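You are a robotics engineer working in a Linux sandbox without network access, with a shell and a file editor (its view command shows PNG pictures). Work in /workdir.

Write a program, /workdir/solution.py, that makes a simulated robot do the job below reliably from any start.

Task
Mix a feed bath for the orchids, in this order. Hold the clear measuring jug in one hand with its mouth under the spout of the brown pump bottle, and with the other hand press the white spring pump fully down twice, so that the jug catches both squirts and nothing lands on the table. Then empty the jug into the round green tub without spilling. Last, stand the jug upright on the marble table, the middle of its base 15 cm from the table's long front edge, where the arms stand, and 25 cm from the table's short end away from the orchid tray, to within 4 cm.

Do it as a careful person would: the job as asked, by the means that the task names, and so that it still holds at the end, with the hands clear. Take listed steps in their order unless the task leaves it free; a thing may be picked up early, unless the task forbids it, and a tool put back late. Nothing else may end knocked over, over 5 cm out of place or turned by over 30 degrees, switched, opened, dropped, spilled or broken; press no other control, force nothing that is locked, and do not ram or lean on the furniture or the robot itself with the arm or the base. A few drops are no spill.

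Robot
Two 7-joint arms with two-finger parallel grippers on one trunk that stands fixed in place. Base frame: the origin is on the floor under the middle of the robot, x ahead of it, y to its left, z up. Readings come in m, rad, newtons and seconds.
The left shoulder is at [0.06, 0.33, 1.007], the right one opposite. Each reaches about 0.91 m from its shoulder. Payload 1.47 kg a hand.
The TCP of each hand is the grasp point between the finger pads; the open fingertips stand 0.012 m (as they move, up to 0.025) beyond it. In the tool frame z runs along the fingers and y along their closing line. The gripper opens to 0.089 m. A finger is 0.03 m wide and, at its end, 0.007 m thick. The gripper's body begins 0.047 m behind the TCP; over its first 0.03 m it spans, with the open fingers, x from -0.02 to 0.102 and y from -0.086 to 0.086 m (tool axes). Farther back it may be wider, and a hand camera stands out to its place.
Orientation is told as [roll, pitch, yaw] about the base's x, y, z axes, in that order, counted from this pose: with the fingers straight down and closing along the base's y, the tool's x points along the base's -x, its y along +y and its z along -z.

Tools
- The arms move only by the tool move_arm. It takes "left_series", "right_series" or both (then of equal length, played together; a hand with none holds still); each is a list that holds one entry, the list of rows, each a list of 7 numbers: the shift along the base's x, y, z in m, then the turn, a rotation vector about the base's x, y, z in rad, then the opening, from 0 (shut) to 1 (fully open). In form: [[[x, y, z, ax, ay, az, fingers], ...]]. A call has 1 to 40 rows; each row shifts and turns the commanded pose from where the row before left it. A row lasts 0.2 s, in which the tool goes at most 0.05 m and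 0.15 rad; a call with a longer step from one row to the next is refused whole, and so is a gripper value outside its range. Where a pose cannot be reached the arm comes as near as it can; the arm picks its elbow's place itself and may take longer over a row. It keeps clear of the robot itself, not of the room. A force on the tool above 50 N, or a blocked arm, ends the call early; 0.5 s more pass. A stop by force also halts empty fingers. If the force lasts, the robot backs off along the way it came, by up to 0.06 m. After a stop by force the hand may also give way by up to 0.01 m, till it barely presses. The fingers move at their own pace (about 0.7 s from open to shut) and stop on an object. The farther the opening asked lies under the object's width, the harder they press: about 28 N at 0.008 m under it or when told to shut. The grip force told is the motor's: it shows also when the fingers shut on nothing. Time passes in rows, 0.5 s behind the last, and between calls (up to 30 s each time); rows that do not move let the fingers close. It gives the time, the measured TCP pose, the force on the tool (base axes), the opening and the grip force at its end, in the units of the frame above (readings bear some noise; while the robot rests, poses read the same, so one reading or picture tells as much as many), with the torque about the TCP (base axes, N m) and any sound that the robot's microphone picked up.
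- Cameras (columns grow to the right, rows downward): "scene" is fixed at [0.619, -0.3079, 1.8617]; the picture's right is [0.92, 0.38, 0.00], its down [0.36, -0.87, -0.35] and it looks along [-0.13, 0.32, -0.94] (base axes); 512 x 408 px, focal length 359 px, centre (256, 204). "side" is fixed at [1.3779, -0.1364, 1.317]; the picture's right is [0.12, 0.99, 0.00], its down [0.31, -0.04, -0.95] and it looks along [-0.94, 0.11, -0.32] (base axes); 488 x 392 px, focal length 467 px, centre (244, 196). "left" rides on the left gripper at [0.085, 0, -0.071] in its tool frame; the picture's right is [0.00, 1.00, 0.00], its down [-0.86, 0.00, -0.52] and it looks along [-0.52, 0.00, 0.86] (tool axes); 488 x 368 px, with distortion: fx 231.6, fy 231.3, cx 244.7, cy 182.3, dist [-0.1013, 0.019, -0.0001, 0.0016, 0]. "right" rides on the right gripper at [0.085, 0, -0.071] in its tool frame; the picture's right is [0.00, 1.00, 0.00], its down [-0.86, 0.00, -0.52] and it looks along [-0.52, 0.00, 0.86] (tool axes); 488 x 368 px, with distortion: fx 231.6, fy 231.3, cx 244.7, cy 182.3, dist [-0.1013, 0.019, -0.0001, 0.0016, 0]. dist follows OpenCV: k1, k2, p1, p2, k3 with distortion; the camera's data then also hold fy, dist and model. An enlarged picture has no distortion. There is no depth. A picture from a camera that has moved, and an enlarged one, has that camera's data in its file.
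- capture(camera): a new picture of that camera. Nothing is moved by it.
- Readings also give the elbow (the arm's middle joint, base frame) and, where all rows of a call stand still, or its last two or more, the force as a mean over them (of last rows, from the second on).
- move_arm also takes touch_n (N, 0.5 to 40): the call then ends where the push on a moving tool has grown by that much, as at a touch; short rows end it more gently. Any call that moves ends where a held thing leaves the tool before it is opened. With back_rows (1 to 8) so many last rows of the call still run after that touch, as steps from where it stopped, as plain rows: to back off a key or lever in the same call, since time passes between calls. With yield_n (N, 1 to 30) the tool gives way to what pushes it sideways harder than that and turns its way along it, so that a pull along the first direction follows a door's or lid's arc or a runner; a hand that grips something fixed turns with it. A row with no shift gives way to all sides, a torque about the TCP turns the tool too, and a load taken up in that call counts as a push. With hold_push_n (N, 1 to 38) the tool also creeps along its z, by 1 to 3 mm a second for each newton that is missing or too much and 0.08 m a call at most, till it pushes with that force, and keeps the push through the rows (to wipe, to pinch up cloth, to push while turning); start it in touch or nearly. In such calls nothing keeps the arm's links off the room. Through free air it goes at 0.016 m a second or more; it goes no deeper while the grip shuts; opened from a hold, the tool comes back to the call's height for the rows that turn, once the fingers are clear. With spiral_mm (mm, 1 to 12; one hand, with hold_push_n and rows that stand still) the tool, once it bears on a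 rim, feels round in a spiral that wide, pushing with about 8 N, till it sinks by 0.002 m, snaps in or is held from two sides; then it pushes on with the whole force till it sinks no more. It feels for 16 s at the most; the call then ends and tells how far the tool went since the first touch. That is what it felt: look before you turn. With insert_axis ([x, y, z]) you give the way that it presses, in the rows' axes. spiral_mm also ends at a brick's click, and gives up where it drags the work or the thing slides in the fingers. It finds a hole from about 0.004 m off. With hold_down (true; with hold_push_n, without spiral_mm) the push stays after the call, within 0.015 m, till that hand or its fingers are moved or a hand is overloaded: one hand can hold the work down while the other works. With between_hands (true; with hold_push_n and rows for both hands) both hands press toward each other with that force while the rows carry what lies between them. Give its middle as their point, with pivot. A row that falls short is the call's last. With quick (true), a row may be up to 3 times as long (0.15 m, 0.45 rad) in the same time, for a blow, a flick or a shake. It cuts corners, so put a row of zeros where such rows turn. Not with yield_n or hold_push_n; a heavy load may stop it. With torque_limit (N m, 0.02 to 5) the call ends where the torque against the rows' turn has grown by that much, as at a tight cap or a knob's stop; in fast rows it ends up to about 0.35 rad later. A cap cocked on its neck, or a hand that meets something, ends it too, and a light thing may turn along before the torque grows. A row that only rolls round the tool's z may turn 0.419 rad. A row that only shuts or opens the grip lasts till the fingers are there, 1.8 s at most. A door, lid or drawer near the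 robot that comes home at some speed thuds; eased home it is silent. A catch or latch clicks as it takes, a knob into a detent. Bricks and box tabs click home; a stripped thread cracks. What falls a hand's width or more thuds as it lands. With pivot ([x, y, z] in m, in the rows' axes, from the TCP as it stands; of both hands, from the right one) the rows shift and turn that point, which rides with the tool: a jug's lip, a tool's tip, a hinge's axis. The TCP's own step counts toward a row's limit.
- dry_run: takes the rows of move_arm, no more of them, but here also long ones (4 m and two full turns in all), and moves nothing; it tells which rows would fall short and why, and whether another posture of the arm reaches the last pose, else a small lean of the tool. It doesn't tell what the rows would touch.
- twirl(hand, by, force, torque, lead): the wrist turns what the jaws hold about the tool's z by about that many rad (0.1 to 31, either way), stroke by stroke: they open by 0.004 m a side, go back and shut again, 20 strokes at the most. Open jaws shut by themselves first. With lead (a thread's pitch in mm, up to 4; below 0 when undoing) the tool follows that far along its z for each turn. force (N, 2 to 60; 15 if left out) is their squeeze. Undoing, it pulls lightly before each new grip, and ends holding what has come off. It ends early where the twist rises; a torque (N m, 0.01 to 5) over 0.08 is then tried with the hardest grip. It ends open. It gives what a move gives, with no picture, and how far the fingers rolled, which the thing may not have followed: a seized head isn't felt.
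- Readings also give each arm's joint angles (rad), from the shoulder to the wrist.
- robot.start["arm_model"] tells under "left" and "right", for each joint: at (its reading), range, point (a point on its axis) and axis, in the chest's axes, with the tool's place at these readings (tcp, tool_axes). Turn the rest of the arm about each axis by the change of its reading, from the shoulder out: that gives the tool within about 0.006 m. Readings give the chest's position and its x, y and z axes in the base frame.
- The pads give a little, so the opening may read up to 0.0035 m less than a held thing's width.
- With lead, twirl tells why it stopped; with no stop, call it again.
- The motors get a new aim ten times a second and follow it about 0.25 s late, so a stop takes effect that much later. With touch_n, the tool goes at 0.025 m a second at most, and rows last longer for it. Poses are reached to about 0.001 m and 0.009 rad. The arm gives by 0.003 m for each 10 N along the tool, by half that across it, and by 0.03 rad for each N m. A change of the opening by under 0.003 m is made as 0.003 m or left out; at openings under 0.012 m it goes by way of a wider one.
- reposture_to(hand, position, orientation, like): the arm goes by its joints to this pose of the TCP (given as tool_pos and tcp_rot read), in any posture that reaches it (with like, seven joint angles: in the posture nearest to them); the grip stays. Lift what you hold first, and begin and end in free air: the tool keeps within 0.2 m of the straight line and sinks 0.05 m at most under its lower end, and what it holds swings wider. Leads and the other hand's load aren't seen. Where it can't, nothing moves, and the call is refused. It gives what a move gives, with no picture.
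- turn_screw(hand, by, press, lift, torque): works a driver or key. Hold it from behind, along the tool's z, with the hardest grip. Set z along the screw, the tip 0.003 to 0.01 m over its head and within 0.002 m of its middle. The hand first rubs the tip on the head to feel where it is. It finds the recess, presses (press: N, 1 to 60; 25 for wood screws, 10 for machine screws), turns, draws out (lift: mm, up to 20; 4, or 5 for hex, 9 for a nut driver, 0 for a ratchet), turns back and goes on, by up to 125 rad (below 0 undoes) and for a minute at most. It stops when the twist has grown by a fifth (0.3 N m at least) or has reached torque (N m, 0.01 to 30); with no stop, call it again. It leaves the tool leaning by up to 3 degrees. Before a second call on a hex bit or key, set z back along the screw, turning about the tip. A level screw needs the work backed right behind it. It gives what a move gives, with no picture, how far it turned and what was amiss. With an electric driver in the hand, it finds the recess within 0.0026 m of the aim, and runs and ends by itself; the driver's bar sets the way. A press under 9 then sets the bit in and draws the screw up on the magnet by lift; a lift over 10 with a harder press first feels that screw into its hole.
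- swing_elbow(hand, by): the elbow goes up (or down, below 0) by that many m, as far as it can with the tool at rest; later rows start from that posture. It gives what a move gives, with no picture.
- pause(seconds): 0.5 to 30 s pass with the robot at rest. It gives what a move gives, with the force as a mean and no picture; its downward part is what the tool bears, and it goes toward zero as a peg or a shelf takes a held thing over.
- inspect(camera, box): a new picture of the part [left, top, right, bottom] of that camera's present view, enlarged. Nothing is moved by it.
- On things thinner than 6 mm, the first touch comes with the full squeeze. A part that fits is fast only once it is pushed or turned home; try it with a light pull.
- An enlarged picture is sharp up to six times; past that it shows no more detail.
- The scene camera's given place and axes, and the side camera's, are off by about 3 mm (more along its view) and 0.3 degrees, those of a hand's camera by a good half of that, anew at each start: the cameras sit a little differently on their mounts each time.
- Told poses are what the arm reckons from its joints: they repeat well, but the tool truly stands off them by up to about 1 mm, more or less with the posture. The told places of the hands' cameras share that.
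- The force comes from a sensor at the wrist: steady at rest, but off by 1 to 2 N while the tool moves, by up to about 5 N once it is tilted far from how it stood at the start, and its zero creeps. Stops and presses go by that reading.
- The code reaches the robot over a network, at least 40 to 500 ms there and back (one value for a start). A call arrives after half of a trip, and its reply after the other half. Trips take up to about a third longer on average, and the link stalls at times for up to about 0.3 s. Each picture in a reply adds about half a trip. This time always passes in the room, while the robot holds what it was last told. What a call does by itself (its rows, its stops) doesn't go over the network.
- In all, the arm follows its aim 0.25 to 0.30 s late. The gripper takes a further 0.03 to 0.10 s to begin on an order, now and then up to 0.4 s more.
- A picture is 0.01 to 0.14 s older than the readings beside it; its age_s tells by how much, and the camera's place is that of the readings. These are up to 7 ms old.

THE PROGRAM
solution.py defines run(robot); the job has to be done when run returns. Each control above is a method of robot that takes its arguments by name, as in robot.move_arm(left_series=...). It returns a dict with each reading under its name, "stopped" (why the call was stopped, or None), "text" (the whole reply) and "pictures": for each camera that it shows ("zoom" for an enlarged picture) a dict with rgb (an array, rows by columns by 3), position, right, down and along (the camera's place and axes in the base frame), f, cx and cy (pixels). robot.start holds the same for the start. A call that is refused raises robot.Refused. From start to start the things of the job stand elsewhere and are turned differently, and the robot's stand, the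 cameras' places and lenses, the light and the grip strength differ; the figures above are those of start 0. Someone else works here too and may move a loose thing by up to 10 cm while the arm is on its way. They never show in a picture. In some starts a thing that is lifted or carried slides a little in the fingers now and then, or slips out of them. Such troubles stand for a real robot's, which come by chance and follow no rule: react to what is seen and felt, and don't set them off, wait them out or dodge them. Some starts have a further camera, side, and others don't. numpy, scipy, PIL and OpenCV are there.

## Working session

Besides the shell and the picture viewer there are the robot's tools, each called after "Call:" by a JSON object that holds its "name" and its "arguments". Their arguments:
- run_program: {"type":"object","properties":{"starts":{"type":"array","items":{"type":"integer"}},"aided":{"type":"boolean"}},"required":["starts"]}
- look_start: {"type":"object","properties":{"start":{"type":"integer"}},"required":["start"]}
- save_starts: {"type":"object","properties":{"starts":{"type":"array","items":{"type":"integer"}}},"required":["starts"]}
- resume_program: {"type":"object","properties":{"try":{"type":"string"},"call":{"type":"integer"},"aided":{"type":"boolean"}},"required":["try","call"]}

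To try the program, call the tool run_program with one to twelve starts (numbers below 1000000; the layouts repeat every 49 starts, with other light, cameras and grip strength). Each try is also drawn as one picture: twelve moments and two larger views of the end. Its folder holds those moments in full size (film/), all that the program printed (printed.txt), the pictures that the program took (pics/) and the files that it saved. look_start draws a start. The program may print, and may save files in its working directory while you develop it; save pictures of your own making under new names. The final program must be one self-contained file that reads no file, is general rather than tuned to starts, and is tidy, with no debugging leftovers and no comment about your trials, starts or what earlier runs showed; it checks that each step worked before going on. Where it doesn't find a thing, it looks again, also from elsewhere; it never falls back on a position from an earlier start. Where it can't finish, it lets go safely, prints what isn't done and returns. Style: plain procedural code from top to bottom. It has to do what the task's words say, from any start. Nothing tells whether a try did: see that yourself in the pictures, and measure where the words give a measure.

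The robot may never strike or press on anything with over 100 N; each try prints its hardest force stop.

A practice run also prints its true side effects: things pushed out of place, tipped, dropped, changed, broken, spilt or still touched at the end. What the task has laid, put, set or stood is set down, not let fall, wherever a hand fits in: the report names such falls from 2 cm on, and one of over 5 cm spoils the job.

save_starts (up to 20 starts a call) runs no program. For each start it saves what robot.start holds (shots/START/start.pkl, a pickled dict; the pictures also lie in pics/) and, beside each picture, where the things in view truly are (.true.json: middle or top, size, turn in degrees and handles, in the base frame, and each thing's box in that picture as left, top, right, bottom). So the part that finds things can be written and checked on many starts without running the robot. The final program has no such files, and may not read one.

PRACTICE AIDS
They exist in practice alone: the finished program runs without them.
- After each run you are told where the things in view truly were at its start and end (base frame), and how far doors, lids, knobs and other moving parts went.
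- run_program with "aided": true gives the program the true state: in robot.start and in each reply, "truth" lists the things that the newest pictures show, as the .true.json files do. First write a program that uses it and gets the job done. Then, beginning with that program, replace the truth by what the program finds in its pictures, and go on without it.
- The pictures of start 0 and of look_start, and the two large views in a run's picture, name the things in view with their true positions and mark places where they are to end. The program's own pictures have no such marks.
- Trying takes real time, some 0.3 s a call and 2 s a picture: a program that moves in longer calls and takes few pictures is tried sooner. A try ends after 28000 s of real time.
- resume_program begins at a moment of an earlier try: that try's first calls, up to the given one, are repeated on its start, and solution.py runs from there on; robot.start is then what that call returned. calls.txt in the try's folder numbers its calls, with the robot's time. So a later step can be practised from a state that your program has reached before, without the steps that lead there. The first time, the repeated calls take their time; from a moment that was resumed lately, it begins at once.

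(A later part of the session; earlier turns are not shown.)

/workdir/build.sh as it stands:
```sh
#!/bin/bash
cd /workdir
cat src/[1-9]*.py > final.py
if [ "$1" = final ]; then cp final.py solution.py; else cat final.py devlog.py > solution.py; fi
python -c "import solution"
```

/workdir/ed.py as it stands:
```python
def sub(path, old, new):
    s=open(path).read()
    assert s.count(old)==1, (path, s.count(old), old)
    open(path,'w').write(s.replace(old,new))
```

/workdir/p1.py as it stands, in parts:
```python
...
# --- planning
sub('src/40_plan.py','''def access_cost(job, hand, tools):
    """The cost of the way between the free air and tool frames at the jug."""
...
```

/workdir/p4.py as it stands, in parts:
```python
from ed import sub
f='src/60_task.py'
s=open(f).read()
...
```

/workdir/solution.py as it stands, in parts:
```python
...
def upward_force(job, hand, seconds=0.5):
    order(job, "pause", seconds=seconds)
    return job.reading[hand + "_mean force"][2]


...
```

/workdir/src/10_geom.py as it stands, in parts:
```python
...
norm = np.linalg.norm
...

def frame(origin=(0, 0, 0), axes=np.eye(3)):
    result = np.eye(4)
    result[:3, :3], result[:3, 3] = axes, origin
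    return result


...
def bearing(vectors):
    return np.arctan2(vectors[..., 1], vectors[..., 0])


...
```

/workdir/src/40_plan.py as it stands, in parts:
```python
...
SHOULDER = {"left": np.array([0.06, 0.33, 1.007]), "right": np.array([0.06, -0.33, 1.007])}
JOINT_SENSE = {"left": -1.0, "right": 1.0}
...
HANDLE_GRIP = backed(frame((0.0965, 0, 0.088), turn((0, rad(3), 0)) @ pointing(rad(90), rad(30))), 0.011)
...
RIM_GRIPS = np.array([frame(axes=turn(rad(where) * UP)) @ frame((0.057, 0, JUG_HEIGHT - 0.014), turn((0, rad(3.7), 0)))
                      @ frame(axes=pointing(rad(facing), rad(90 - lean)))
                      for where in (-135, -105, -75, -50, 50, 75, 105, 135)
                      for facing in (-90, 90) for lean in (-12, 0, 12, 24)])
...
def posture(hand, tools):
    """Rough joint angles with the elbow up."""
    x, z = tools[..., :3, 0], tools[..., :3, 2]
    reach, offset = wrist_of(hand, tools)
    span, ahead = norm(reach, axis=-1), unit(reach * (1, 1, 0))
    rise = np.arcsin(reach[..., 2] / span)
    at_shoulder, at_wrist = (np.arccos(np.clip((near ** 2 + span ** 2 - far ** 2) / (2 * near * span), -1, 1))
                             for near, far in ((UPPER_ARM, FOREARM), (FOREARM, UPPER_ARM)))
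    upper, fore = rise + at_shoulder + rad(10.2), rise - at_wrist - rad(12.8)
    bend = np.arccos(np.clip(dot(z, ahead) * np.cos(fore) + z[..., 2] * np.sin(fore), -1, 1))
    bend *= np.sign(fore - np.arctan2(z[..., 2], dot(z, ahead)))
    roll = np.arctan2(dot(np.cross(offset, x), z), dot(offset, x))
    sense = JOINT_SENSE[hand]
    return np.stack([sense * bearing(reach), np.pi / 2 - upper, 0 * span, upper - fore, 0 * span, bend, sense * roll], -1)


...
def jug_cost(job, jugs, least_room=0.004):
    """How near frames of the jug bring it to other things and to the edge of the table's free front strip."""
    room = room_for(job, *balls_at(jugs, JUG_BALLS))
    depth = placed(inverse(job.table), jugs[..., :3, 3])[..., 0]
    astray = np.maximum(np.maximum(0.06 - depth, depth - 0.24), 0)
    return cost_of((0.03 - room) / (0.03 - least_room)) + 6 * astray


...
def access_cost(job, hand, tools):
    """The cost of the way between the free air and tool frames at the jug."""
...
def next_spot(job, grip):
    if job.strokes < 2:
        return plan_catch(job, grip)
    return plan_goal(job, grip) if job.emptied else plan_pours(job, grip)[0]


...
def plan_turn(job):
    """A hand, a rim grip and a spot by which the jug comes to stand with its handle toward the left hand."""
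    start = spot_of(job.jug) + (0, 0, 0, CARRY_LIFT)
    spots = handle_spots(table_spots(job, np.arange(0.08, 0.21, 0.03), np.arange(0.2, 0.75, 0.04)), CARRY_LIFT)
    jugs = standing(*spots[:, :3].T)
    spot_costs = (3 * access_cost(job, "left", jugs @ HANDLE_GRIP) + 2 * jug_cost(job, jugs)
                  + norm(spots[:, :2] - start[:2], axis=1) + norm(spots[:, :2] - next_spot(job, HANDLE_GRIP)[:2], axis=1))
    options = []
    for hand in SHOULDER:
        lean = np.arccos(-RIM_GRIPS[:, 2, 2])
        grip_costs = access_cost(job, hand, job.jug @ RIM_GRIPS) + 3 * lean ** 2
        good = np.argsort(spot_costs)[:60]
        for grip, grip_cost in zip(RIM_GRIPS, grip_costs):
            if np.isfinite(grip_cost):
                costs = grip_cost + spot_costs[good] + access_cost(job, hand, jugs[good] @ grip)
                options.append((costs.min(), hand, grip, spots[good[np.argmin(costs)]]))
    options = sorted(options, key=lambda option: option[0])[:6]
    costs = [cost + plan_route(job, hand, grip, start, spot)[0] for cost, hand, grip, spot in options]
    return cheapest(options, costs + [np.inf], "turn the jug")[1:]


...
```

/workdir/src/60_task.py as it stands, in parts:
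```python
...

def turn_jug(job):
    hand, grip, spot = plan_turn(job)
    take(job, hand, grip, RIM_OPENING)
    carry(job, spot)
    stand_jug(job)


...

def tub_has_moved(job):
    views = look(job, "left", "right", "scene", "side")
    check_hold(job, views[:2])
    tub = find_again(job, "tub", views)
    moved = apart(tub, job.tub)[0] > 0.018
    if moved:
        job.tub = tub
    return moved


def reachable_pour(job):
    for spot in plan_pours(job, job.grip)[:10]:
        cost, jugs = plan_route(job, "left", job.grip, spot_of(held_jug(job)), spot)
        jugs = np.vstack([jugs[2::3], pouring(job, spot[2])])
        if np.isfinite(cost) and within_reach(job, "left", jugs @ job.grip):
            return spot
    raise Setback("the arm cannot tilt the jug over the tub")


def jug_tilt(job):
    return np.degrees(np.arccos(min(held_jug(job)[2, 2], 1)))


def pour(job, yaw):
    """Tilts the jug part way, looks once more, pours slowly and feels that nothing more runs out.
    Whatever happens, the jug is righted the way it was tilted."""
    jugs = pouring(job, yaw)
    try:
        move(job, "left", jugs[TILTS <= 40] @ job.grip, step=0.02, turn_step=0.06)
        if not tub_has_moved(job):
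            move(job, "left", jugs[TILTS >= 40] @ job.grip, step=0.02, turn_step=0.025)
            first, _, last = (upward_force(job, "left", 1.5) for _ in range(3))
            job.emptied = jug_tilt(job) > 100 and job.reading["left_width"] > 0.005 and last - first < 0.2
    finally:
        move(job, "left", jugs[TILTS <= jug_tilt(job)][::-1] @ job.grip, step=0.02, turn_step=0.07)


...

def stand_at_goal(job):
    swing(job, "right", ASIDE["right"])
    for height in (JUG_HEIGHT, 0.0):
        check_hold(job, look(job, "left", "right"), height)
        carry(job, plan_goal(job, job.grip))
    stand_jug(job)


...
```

```bash
cd /workdir; cat > p5.py <<'E'
from ed import sub
f='src/40_plan.py'
sub(f,'''    sense = JOINT_SENSE[hand]
    return np.stack([sense * bearing(reach), np.pi / 2 - upper, 0 * span, upper - fore, 0 * span, bend, sense * roll], -1)
''','''    sense, zero = JOINT_SENSE[hand], np.zeros_like(span)
    return np.stack([sense * bearing(reach), np.pi / 2 - upper, zero, upper - fore, zero, bend, sense * roll], -1)
''')
sub(f,'''    spot_costs = (3 * access_cost(job, "left", jugs @ HANDLE_GRIP) + 2 * jug_cost(job, jugs)
                  + norm(spots[:, :2] - start[:2], axis=1) + norm(spots[:, :2] - next_spot(job, HANDLE_GRIP)[:2], axis=1))
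    options = []
    for hand in SHOULDER:
        lean = np.arccos(-RIM_GRIPS[:, 2, 2])
        grip_costs = access_cost(job, hand, job.jug @ RIM_GRIPS) + 3 * lean ** 2
        good = np.argsort(spot_costs)[:60]
''','''    detours = sum(norm(spots[:, :2] - end[:2], axis=1) for end in (start, next_spot(job, HANDLE_GRIP)))
    spot_costs = 3 * access_cost(job, "left", jugs @ HANDLE_GRIP) + 2 * jug_cost(job, jugs) + detours
    good, lean = np.argsort(spot_costs)[:60], np.arccos(-RIM_GRIPS[:, 2, 2])
    options = []
    for hand in SHOULDER:
        grip_costs = access_cost(job, hand, job.jug @ RIM_GRIPS) + 3 * lean ** 2
''')
f='src/60_task.py'
sub(f,'''            first, _, last = (upward_force(job, "left", 1.5) for _ in range(3))
            job.emptied = jug_tilt(job) > 100 and job.reading["left_width"] > 0.005 and last - first < 0.2
''','''            forces = [upward_force(job, "left", 1.5) for _ in range(3)]
            still_held = job.reading["left_width"] > 0.005
            job.emptied = still_held and jug_tilt(job) > 100 and forces[-1] - forces[0] < 0.3
''')
sub(f,'''def tub_has_moved(job):
''','''def tub_has_moved(job):
    """Checks the hold on the jug and the place of the tub with every camera."""
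''')
sub(f,'''def reachable_pour(job):
''','''def reachable_pour(job):
    """The best spot beside the tub from which a dry run gets through the whole tilt."""
''')
sub(f,'''def stand_at_goal(job):
''','''def stand_at_goal(job):
    """Carries the jug to its place, corrects for where its base is seen to be, and stands it there."""
''')
sub(f,'''def turn_jug(job):
''','''def turn_jug(job):
    """Takes the jug by its rim and stands it again with its handle toward the left hand."""
''')
sub('src/10_geom.py','''def frame(origin=(0, 0, 0), axes=np.eye(3)):''','''def frame(origin=(0, 0, 0), axes=np.eye(3)):''')
E
python p5.py; ./build.sh final; awk 'length>120' solution.py | wc -l; grep -nE "truth|open\(|pickle|start [0-9]|debug|_log" solution.py; grep -n "^ *#" solution.py | cut -c1-140; cp solution.py good_final1.py
```

```text
0
13:# ---------------------------------------------------------------- geometry
14:# A frame is a 4 x 4 matrix. The frame of a thing has its origin in the middle of its base.
15:# The jug's x runs toward its handle, the bottle's x along its spout.
16:# A spot is x, y, yaw and lift (height above the table) of an upright thing.
105:# ---------------------------------------------------------------- shapes of the things
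106:# A shape has skins (grids of surface points, whose silhouettes show), creases (sharp edges)
107:# and a solid (radius by height) that hides what lies behind it.
163:# ---------------------------------------------------------------- finding things in pictures
345:# ---------------------------------------------------------------- planning
346:# A grip is the tool's frame within the jug's frame. A cost is infinite for what cannot be done.
358:# Balls (x, y, z, radius) that cover the hand and the jug.
367:# The pads lie on the flat faces of the handle, one finger between the handle and the wall.
369:# The pads lie on the wall, one finger inside; the hand may lean along the wall.
375:# While pouring: tilt in degrees, distance of the lip short of the tub's middle, height of the lip.
500:    # A way that starts in a tight place may lead out of it.
601:# ---------------------------------------------------------------- moving the arms
702:# ---------------------------------------------------------------- keeping track of the things
788:# ---------------------------------------------------------------- handling the jug
860:# ---------------------------------------------------------------- the steps of the job
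```

Call:
{"name": "run_program", "arguments": {"starts": [1003,2117,3250,4388,5421,6559,7692,8734,9867,10901,12045,13178]}}

```text
start 1003: the program ran to its end; ended at 286 s after 149 calls; force stops 0; side effects: none; picture: runs/021_start1003/film.png
truly, at the start (base frame, m): measuring jug middle [0.506, -0.174, 0.852], turned 128.0 degrees; feed pump middle [0.665, -0.1, 0.974], slid to -0.0 (shut 0.0, open 0.013); soaking tub middle [0.614, 0.116, 0.831], turned 97.0 degrees; marble table front strip top [0.565, 0.09, 0.78], turned -90.0 degrees
truly, at the end (base frame, m): measuring jug middle [0.565, -0.307, 0.852], turned -159.0 degrees; feed pump middle [0.665, -0.1, 0.974], slid to -0.0 (shut 0.0, open 0.013); soaking tub middle [0.614, 0.116, 0.831], turned 97.0 degrees
truly, parts that move: feed pump slides from 0 (shut) to 13 (open) mm: -0 at the start, -0 to 13 on the way, -0 at the end; kitchen scale tare button slides from 0 (shut) to 2 (open) mm: -0 at the start, -0 to -0 on the way, -0 at the end; light meter key slides from 0 (shut) to 2 (open) mm: -0 at the start, -0 to -0 on the way, -0 at the end; plant mister trigger turns from 0 (shut) to 20 (open) degrees: -0 at the start, -0 to -0 on the way, -0 at the end
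Done: both squirts are caught, the jug is emptied into the tub and stands at its place.

start 2117: the program ran to its end; ended at 262 s after 150 calls; force stops 0; side effects: none; picture: runs/021_start2117/film.png
truly, at the start (base frame, m): measuring jug middle [0.557, -0.122, 0.852], turned -92.0 degrees; feed pump middle [0.715, -0.1, 0.974], slid to -0.0 (shut 0.0, open 0.013); soaking tub middle [0.686, 0.425, 0.831], turned -11.0 degrees; marble table front strip top [0.615, 0.09, 0.78], turned -90.0 degrees
truly, at the end (base frame, m): measuring jug middle [0.614, -0.317, 0.852], turned -161.0 degrees; feed pump middle [0.715, -0.1, 0.974], slid to -0.0 (shut 0.0, open 0.013); soaking tub middle [0.686, 0.425, 0.831], turned -11.0 degrees; marble table front strip top [0.615, 0.09, 0.78], turned -90.0 degrees
truly, parts that move: feed pump slides from 0 (shut) to 13 (open) mm: -0 at the start, -0 to 13 on the way, -0 at the end; light meter key slides from 0 (shut) to 2 (open) mm: -0 at the start, -0 to -0 on the way, -0 at the end; plant mister trigger turns from 0 (shut) to 20 (open) degrees: -0 at the start, -0 to -0 on the way, -0 at the end; long orchid leaf turns from -60 (shut) to 70 (open) degrees: -0 at the start, -0 to -0 on the way, -0 at the end; long orchid leaf turns from -60 (shut) to 70 (open) degrees: -0 at the start, -0 to -0 on the way, -0 at the end; long orchid leaf turns from -60 (shut) to 70 (open) degrees: 0 at the start, 0 to 0 on the way, 0 at the end; long orchid leaf turns from -60 (shut) to 70 (open) degrees: 0 at the start, 0 to 0 on the way, 0 at the end; long orchid leaf turns from -60 (shut) to 70 (open) degrees: 0 at the start, 0 to 0 on the way, 0 at the end
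Done: both squirts are caught, the jug is emptied into the tub and stands at its place.

start 3250: the program ran to its end; ended at 259 s after 150 calls; force stops 0; side effects: none; picture: runs/021_start3250/film.png
truly, at the start (base frame, m): measuring jug middle [0.517, -0.104, 0.852], turned 68.0 degrees; feed pump middle [0.665, -0.1, 0.974], slid to -0.0 (shut 0.0, open 0.013); soaking tub middle [0.594, 0.19, 0.831], turned -16.0 degrees; marble table front strip top [0.565, 0.09, 0.78], turned -90.0 degrees
truly, at the end (base frame, m): measuring jug middle [0.565, -0.307, 0.852], turned -164.0 degrees; feed pump middle [0.665, -0.1, 0.974], slid to -0.0 (shut 0.0, open 0.013); soaking tub middle [0.594, 0.19, 0.831], turned -16.0 degrees; marble table front strip top [0.565, 0.09, 0.78], turned -90.0 degrees
truly, parts that move: feed pump slides from 0 (shut) to 13 (open) mm: -0 at the start, -0 to 13 on the way, -0 at the end; kitchen scale tare button slides from 0 (shut) to 2 (open) mm: -0 at the start, -0 to -0 on the way, -0 at the end; light meter key slides from 0 (shut) to 2 (open) mm: -0 at the start, -0 to -0 on the way, -0 at the end; plant mister trigger turns from 0 (shut) to 20 (open) degrees: -0 at the start, -0 to -0 on the way, -0 at the end; long orchid leaf turns from -60 (shut) to 70 (open) degrees: -0 at the start, -0 to -0 on the way, -0 at the end
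Done: both squirts are caught, the jug is emptied into the tub and stands at its place.

start 4388: the program ran to its end; ended at 211 s after 117 calls; force stops 0; side effects: none; picture: runs/021_start4388/film.png
truly, at the start (base frame, m): measuring jug middle [0.461, -0.256, 0.852], turned -154.0 degrees; feed pump middle [0.615, -0.15, 0.974], slid to -0.0 (shut 0.0, open 0.013); soaking tub middle [0.572, 0.055, 0.831], turned -34.0 degrees; marble table front strip top [0.515, 0.04, 0.78], turned -90.0 degrees
truly, at the end (base frame, m): measuring jug middle [0.513, -0.361, 0.852], turned -165.0 degrees; feed pump middle [0.616, -0.15, 0.974], slid to -0.0 (shut 0.0, open 0.013); soaking tub middle [0.572, 0.055, 0.831], turned -34.0 degrees; orchid feed bottle middle [0.63, -0.15, 0.861], turned -90.0 degrees
truly, parts that move: feed pump slides from 0 (shut) to 13 (open) mm: -0 at the start, -0 to 13 on the way, -0 at the end; kitchen scale tare button slides from 0 (shut) to 2 (open) mm: -0 at the start, -0 to -0 on the way, -0 at the end; plant mister trigger turns from 0 (shut) to 20 (open) degrees: -0 at the start, -0 to -0 on the way, -0 at the end
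Done: both squirts are caught, the jug is emptied into the tub and stands at its place.

start 5421: the program ran to its end; ended at 204 s after 118 calls; force stops 0; side effects: none; picture: runs/021_start5421/film.png
truly, at the start (base frame, m): measuring jug middle [0.544, -0.307, 0.852], turned -156.0 degrees; feed pump middle [0.665, -0.15, 0.974], slid to -0.0 (shut 0.0, open 0.013); soaking tub middle [0.618, 0.383, 0.831], turned 82.0 degrees; marble table front strip top [0.565, 0.04, 0.78], turned -90.0 degrees
truly, at the end (base frame, m): measuring jug middle [0.566, -0.362, 0.852], turned -162.0 degrees; feed pump middle [0.665, -0.15, 0.974], slid to -0.0 (shut 0.0, open 0.013); soaking tub middle [0.618, 0.383, 0.831], turned 82.0 degrees; marble table front strip top [0.565, 0.04, 0.78], turned -90.0 degrees
truly, parts that move: feed pump slides from 0 (shut) to 13 (open) mm: -0 at the start, -0 to 13 on the way, -0 at the end; kitchen scale tare button slides from 0 (shut) to 2 (open) mm: -0 at the start, -0 to -0 on the way, -0 at the end; plant mister trigger turns from 0 (shut) to 20 (open) degrees: -0 at the start, -0 to -0 on the way, -0 at the end; long orchid leaf turns from -60 (shut) to 70 (open) degrees: -0 at the start, -0 to -0 on the way, -0 at the end; long orchid leaf turns from -60 (shut) to 70 (open) degrees: -0 at the start, -0 to -0 on the way, -0 at the end; long orchid leaf turns from -60 (shut) to 70 (open) degrees: 0 at the start, 0 to 0 on the way, 0 at the end; long orchid leaf turns from -60 (shut) to 70 (open) degrees: 0 at the start, 0 to 0 on the way, 0 at the end; long orchid leaf turns from -60 (shut) to 70 (open) degrees: 0 at the start, 0 to 0 on the way, 0 at the end
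Done: both squirts are caught, the jug is emptied into the tub and stands at its place.

start 6559: the program ran to its end; ended at 187 s after 117 calls; force stops 0; side effects: none; picture: runs/021_start6559/film.png
truly, at the start (base frame, m): measuring jug middle [0.625, -0.231, 0.852], turned -170.0 degrees; feed pump middle [0.715, -0.05, 0.974], slid to -0.0 (shut 0.0, open 0.013); soaking tub middle [0.619, 0.298, 0.831], turned 153.0 degrees; marble table front strip top [0.615, 0.14, 0.78], turned -90.0 degrees
truly, at the end (base frame, m): measuring jug middle [0.614, -0.266, 0.852], turned -155.0 degrees; feed pump middle [0.715, -0.05, 0.974], slid to -0.0 (shut 0.0, open 0.013); soaking tub middle [0.619, 0.298, 0.831], turned 153.0 degrees; marble table front strip top [0.615, 0.14, 0.78], turned -90.0 degrees
truly, parts that move: feed pump slides from 0 (shut) to 13 (open) mm: -0 at the start, -0 to 13 on the way, -0 at the end; kitchen scale tare button slides from 0 (shut) to 2 (open) mm: -0 at the start, -0 to -0 on the way, -0 at the end; light meter key slides from 0 (shut) to 2 (open) mm: -0 at the start, -0 to -0 on the way, -0 at the end; plant mister trigger turns from 0 (shut) to 20 (open) degrees: -0 at the start, -0 to -0 on the way, -0 at the end; long orchid leaf turns from -60 (shut) to 70 (open) degrees: -0 at the start, -0 to -0 on the way, -0 at the end; long orchid leaf turns from -60 (shut) to 70 (open) degrees: 0 at the start, 0 to 0 on the way, 0 at the end
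Done: both squirts are caught, the jug is emptied into the tub and stands at its place.

start 7692: the program ran to its end; ended at 234 s after 150 calls; force stops 0; side effects: none; picture: runs/021_start7692/film.png
truly, at the start (base frame, m): measuring jug middle [0.473, -0.27, 0.852], turned -20.0 degrees; feed pump middle [0.615, -0.1, 0.974], slid to -0.0 (shut 0.0, open 0.013); soaking tub middle [0.522, 0.122, 0.831], turned 132.0 degrees; marble table front strip top [0.515, 0.09, 0.78], turned -90.0 degrees
truly, at the end (base frame, m): measuring jug middle [0.514, -0.314, 0.852], turned -163.0 degrees; feed pump middle [0.615, -0.1, 0.974], slid to -0.0 (shut 0.0, open 0.013); soaking tub middle [0.522, 0.122, 0.831], turned 132.0 degrees; marble table front strip top [0.515, 0.09, 0.78], turned -90.0 degrees
truly, parts that move: feed pump slides from 0 (shut) to 13 (open) mm: -0 at the start, -0 to 13 on the way, -0 at the end; kitchen scale tare button slides from 0 (shut) to 2 (open) mm: -0 at the start, -0 to -0 on the way, -0 at the end; light meter key slides from 0 (shut) to 2 (open) mm: -0 at the start, -0 to -0 on the way, -0 at the end; plant mister trigger turns from 0 (shut) to 20 (open) degrees: -0 at the start, -0 to -0 on the way, -0 at the end
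Done: both squirts are caught, the jug is emptied into the tub and stands at its place.

start 8734: the program ran to its end; ended at 226 s after 149 calls; force stops 0; side effects: none; picture: runs/021_start8734/film.png
truly, at the start (base frame, m): measuring jug middle [0.448, -0.1, 0.852], turned -95.0 degrees; feed pump middle [0.615, -0.15, 0.974], slid to -0.0 (shut 0.0, open 0.013); soaking tub middle [0.486, 0.14, 0.831], turned 3.0 degrees; marble table front strip top [0.515, 0.04, 0.78], turned -90.0 degrees
truly, at the end (base frame, m): measuring jug middle [0.515, -0.355, 0.852], turned -169.0 degrees; feed pump middle [0.615, -0.15, 0.974], slid to -0.0 (shut 0.0, open 0.013); soaking tub middle [0.486, 0.14, 0.831], turned 3.0 degrees; marble table front strip top [0.515, 0.04, 0.78], turned -90.0 degrees; orchid feed bottle middle [0.63, -0.15, 0.861], turned -90.0 degrees
truly, parts that move: feed pump slides from 0 (shut) to 13 (open) mm: -0 at the start, -0 to 13 on the way, -0 at the end; plant mister trigger turns from 0 (shut) to 20 (open) degrees: -0 at the start, -0 to -0 on the way, -0 at the end; kitchen scale tare button slides from 0 (shut) to 2 (open) mm: -0 at the start, -0 to -0 on the way, -0 at the end
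Done: both squirts are caught, the jug is emptied into the tub and stands at its place.

start 9867: the program ran to its end; ended at 282 s after 149 calls; force stops 0; side effects: none; picture: runs/021_start9867/film.png
truly, at the start (base frame, m): measuring jug middle [0.538, -0.158, 0.852], turned -83.0 degrees; feed pump middle [0.715, -0.15, 0.974], slid to -0.0 (shut 0.0, open 0.013); soaking tub middle [0.587, 0.266, 0.831], turned 85.0 degrees; marble table front strip top [0.615, 0.04, 0.78], turned -90.0 degrees
truly, at the end (base frame, m): measuring jug middle [0.611, -0.351, 0.852], turned -167.0 degrees; feed pump middle [0.715, -0.15, 0.974], slid to -0.0 (shut 0.0, open 0.013); soaking tub middle [0.587, 0.266, 0.831], turned 85.0 degrees; marble table front strip top [0.615, 0.04, 0.78], turned -90.0 degrees
truly, parts that move: feed pump slides from 0 (shut) to 13 (open) mm: -0 at the start, -0 to 13 on the way, -0 at the end; kitchen scale tare button slides from 0 (shut) to 2 (open) mm: -0 at the start, -0 to -0 on the way, -0 at the end; plant mister trigger turns from 0 (shut) to 20 (open) degrees: -0 at the start, -0 to -0 on the way, -0 at the end; long orchid leaf turns from -60 (shut) to 70 (open) degrees: -0 at the start, -0 to -0 on the way, -0 at the end; long orchid leaf turns from -60 (shut) to 70 (open) degrees: 0 at the start, 0 to 0 on the way, 0 at the end; long orchid leaf turns from -60 (shut) to 70 (open) degrees: 0 at the start, 0 to 0 on the way, 0 at the end
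Done: both squirts are caught, the jug is emptied into the tub and stands at its place.

start 10901: the program ran to its end; ended at 229 s after 149 calls; force stops 0; side effects: none; picture: runs/021_start10901/film.png
truly, at the start (base frame, m): measuring jug middle [0.506, -0.174, 0.852], turned 128.0 degrees; feed pump middle [0.665, -0.1, 0.974], slid to -0.0 (shut 0.0, open 0.013); soaking tub middle [0.614, 0.116, 0.831], turned 97.0 degrees; marble table front strip top [0.565, 0.09, 0.78], turned -90.0 degrees; orchid feed bottle middle [0.68, -0.1, 0.861], turned -90.0 degrees
truly, at the end (base frame, m): measuring jug middle [0.568, -0.306, 0.852], turned -163.0 degrees; feed pump middle [0.665, -0.1, 0.974], slid to -0.0 (shut 0.0, open 0.013); soaking tub middle [0.614, 0.116, 0.831], turned 97.0 degrees; marble table front strip top [0.565, 0.09, 0.78], turned -90.0 degrees
truly, parts that move: feed pump slides from 0 (shut) to 13 (open) mm: -0 at the start, -0 to 13 on the way, -0 at the end; kitchen scale tare button slides from 0 (shut) to 2 (open) mm: -0 at the start, -0 to -0 on the way, -0 at the end; plant mister trigger turns from 0 (shut) to 20 (open) degrees: -0 at the start, -0 to -0 on the way, -0 at the end; light meter key slides from 0 (shut) to 2 (open) mm: -0 at the start, -0 to -0 on the way, -0 at the end
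Done: both squirts are caught, the jug is emptied into the tub and stands at its place.

start 12045: the program ran to its end; ended at 210 s after 117 calls; force stops 0; side effects: none; picture: runs/021_start12045/film.png
truly, at the start (base frame, m): measuring jug middle [0.572, -0.208, 0.852], turned -155.0 degrees; feed pump middle [0.715, -0.05, 0.974], slid to -0.0 (shut 0.0, open 0.013); soaking tub middle [0.633, 0.3, 0.831], turned 28.0 degrees; marble table front strip top [0.615, 0.14, 0.78], turned -90.0 degrees
truly, at the end (base frame, m): measuring jug middle [0.618, -0.261, 0.852], turned -158.0 degrees; feed pump middle [0.715, -0.05, 0.974], slid to -0.0 (shut 0.0, open 0.013); soaking tub middle [0.633, 0.3, 0.831], turned 28.0 degrees; marble table front strip top [0.615, 0.14, 0.78], turned -90.0 degrees
truly, parts that move: feed pump slides from 0 (shut) to 13 (open) mm: -0 at the start, -0 to 13 on the way, -0 at the end; kitchen scale tare button slides from 0 (shut) to 2 (open) mm: -0 at the start, -0 to -0 on the way, -0 at the end; light meter key slides from 0 (shut) to 2 (open) mm: -0 at the start, -0 to -0 on the way, -0 at the end; plant mister trigger turns from 0 (shut) to 20 (open) degrees: -0 at the start, -0 to -0 on the way, -0 at the end; long orchid leaf turns from -60 (shut) to 70 (open) degrees: -0 at the start, -0 to -0 on the way, -0 at the end; long orchid leaf turns from -60 (shut) to 70 (open) degrees: 0 at the start, 0 to 0 on the way, 0 at the end; long orchid leaf turns from -60 (shut) to 70 (open) degrees: 0 at the start, 0 to 0 on the way, 0 at the end
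Done: both squirts are caught, the jug is emptied into the tub and stands at its place.

start 13178: the program ran to its end; ended at 270 s after 149 calls; force stops 0; side effects: none; picture: runs/021_start13178/film.png
truly, at the start (base frame, m): measuring jug middle [0.511, -0.124, 0.852], turned 151.0 degrees; feed pump middle [0.665, -0.1, 0.974], slid to -0.0 (shut 0.0, open 0.013); soaking tub middle [0.551, 0.341, 0.831], turned -89.0 degrees; marble table front strip top [0.565, 0.09, 0.78], turned -90.0 degrees
truly, at the end (base frame, m): measuring jug middle [0.564, -0.31, 0.852], turned -160.0 degrees; feed pump middle [0.665, -0.1, 0.974], slid to -0.0 (shut 0.0, open 0.013); soaking tub middle [0.551, 0.341, 0.831], turned -89.0 degrees; marble table front strip top [0.565, 0.09, 0.78], turned -90.0 degrees
truly, parts that move: feed pump slides from 0 (shut) to 13 (open) mm: -0 at the start, -0 to 13 on the way, -0 at the end; kitchen scale tare button slides from 0 (shut) to 2 (open) mm: -0 at the start, -0 to -0 on the way, -0 at the end; light meter key slides from 0 (shut) to 2 (open) mm: -0 at the start, -0 to -0 on the way, -0 at the end; plant mister trigger turns from 0 (shut) to 20 (open) degrees: -0 at the start, -0 to -0 on the way, -0 at the end; long orchid leaf turns from -60 (shut) to 70 (open) degrees: -0 at the start, -0 to -0 on the way, -0 at the end; long orchid leaf turns from -60 (shut) to 70 (open) degrees: -0 at the start, -0 to -0 on the way, -0 at the end; long orchid leaf turns from -60 (shut) to 70 (open) degrees: 0 at the start, 0 to 0 on the way, 0 at the end; long orchid leaf turns from -60 (shut) to 70 (open) degrees: 0 at the start, 0 to 0 on the way, 0 at the end
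Done: both squirts are caught, the jug is emptied into the tub and stands at its place.
```

```bash
cd /workdir && cmp solution.py good_final1.py && echo same && wc -l solution.py && ls runs | tail -15 && ls runs/021_start4388 && cat runs/021_start4388/printed.txt
```

```text
same
1017 solution.py
020_start93
020_start95
020_start96
021_start1003
021_start10901
021_start12045
021_start13178
021_start2117
021_start3250
021_start4388
021_start5421
021_start6559
021_start7692
021_start8734
021_start9867
calls.txt
film
film.png
pics
printed.txt
solution.py
Done: both squirts are caught, the jug is emptied into the tub and stands at its place.
```

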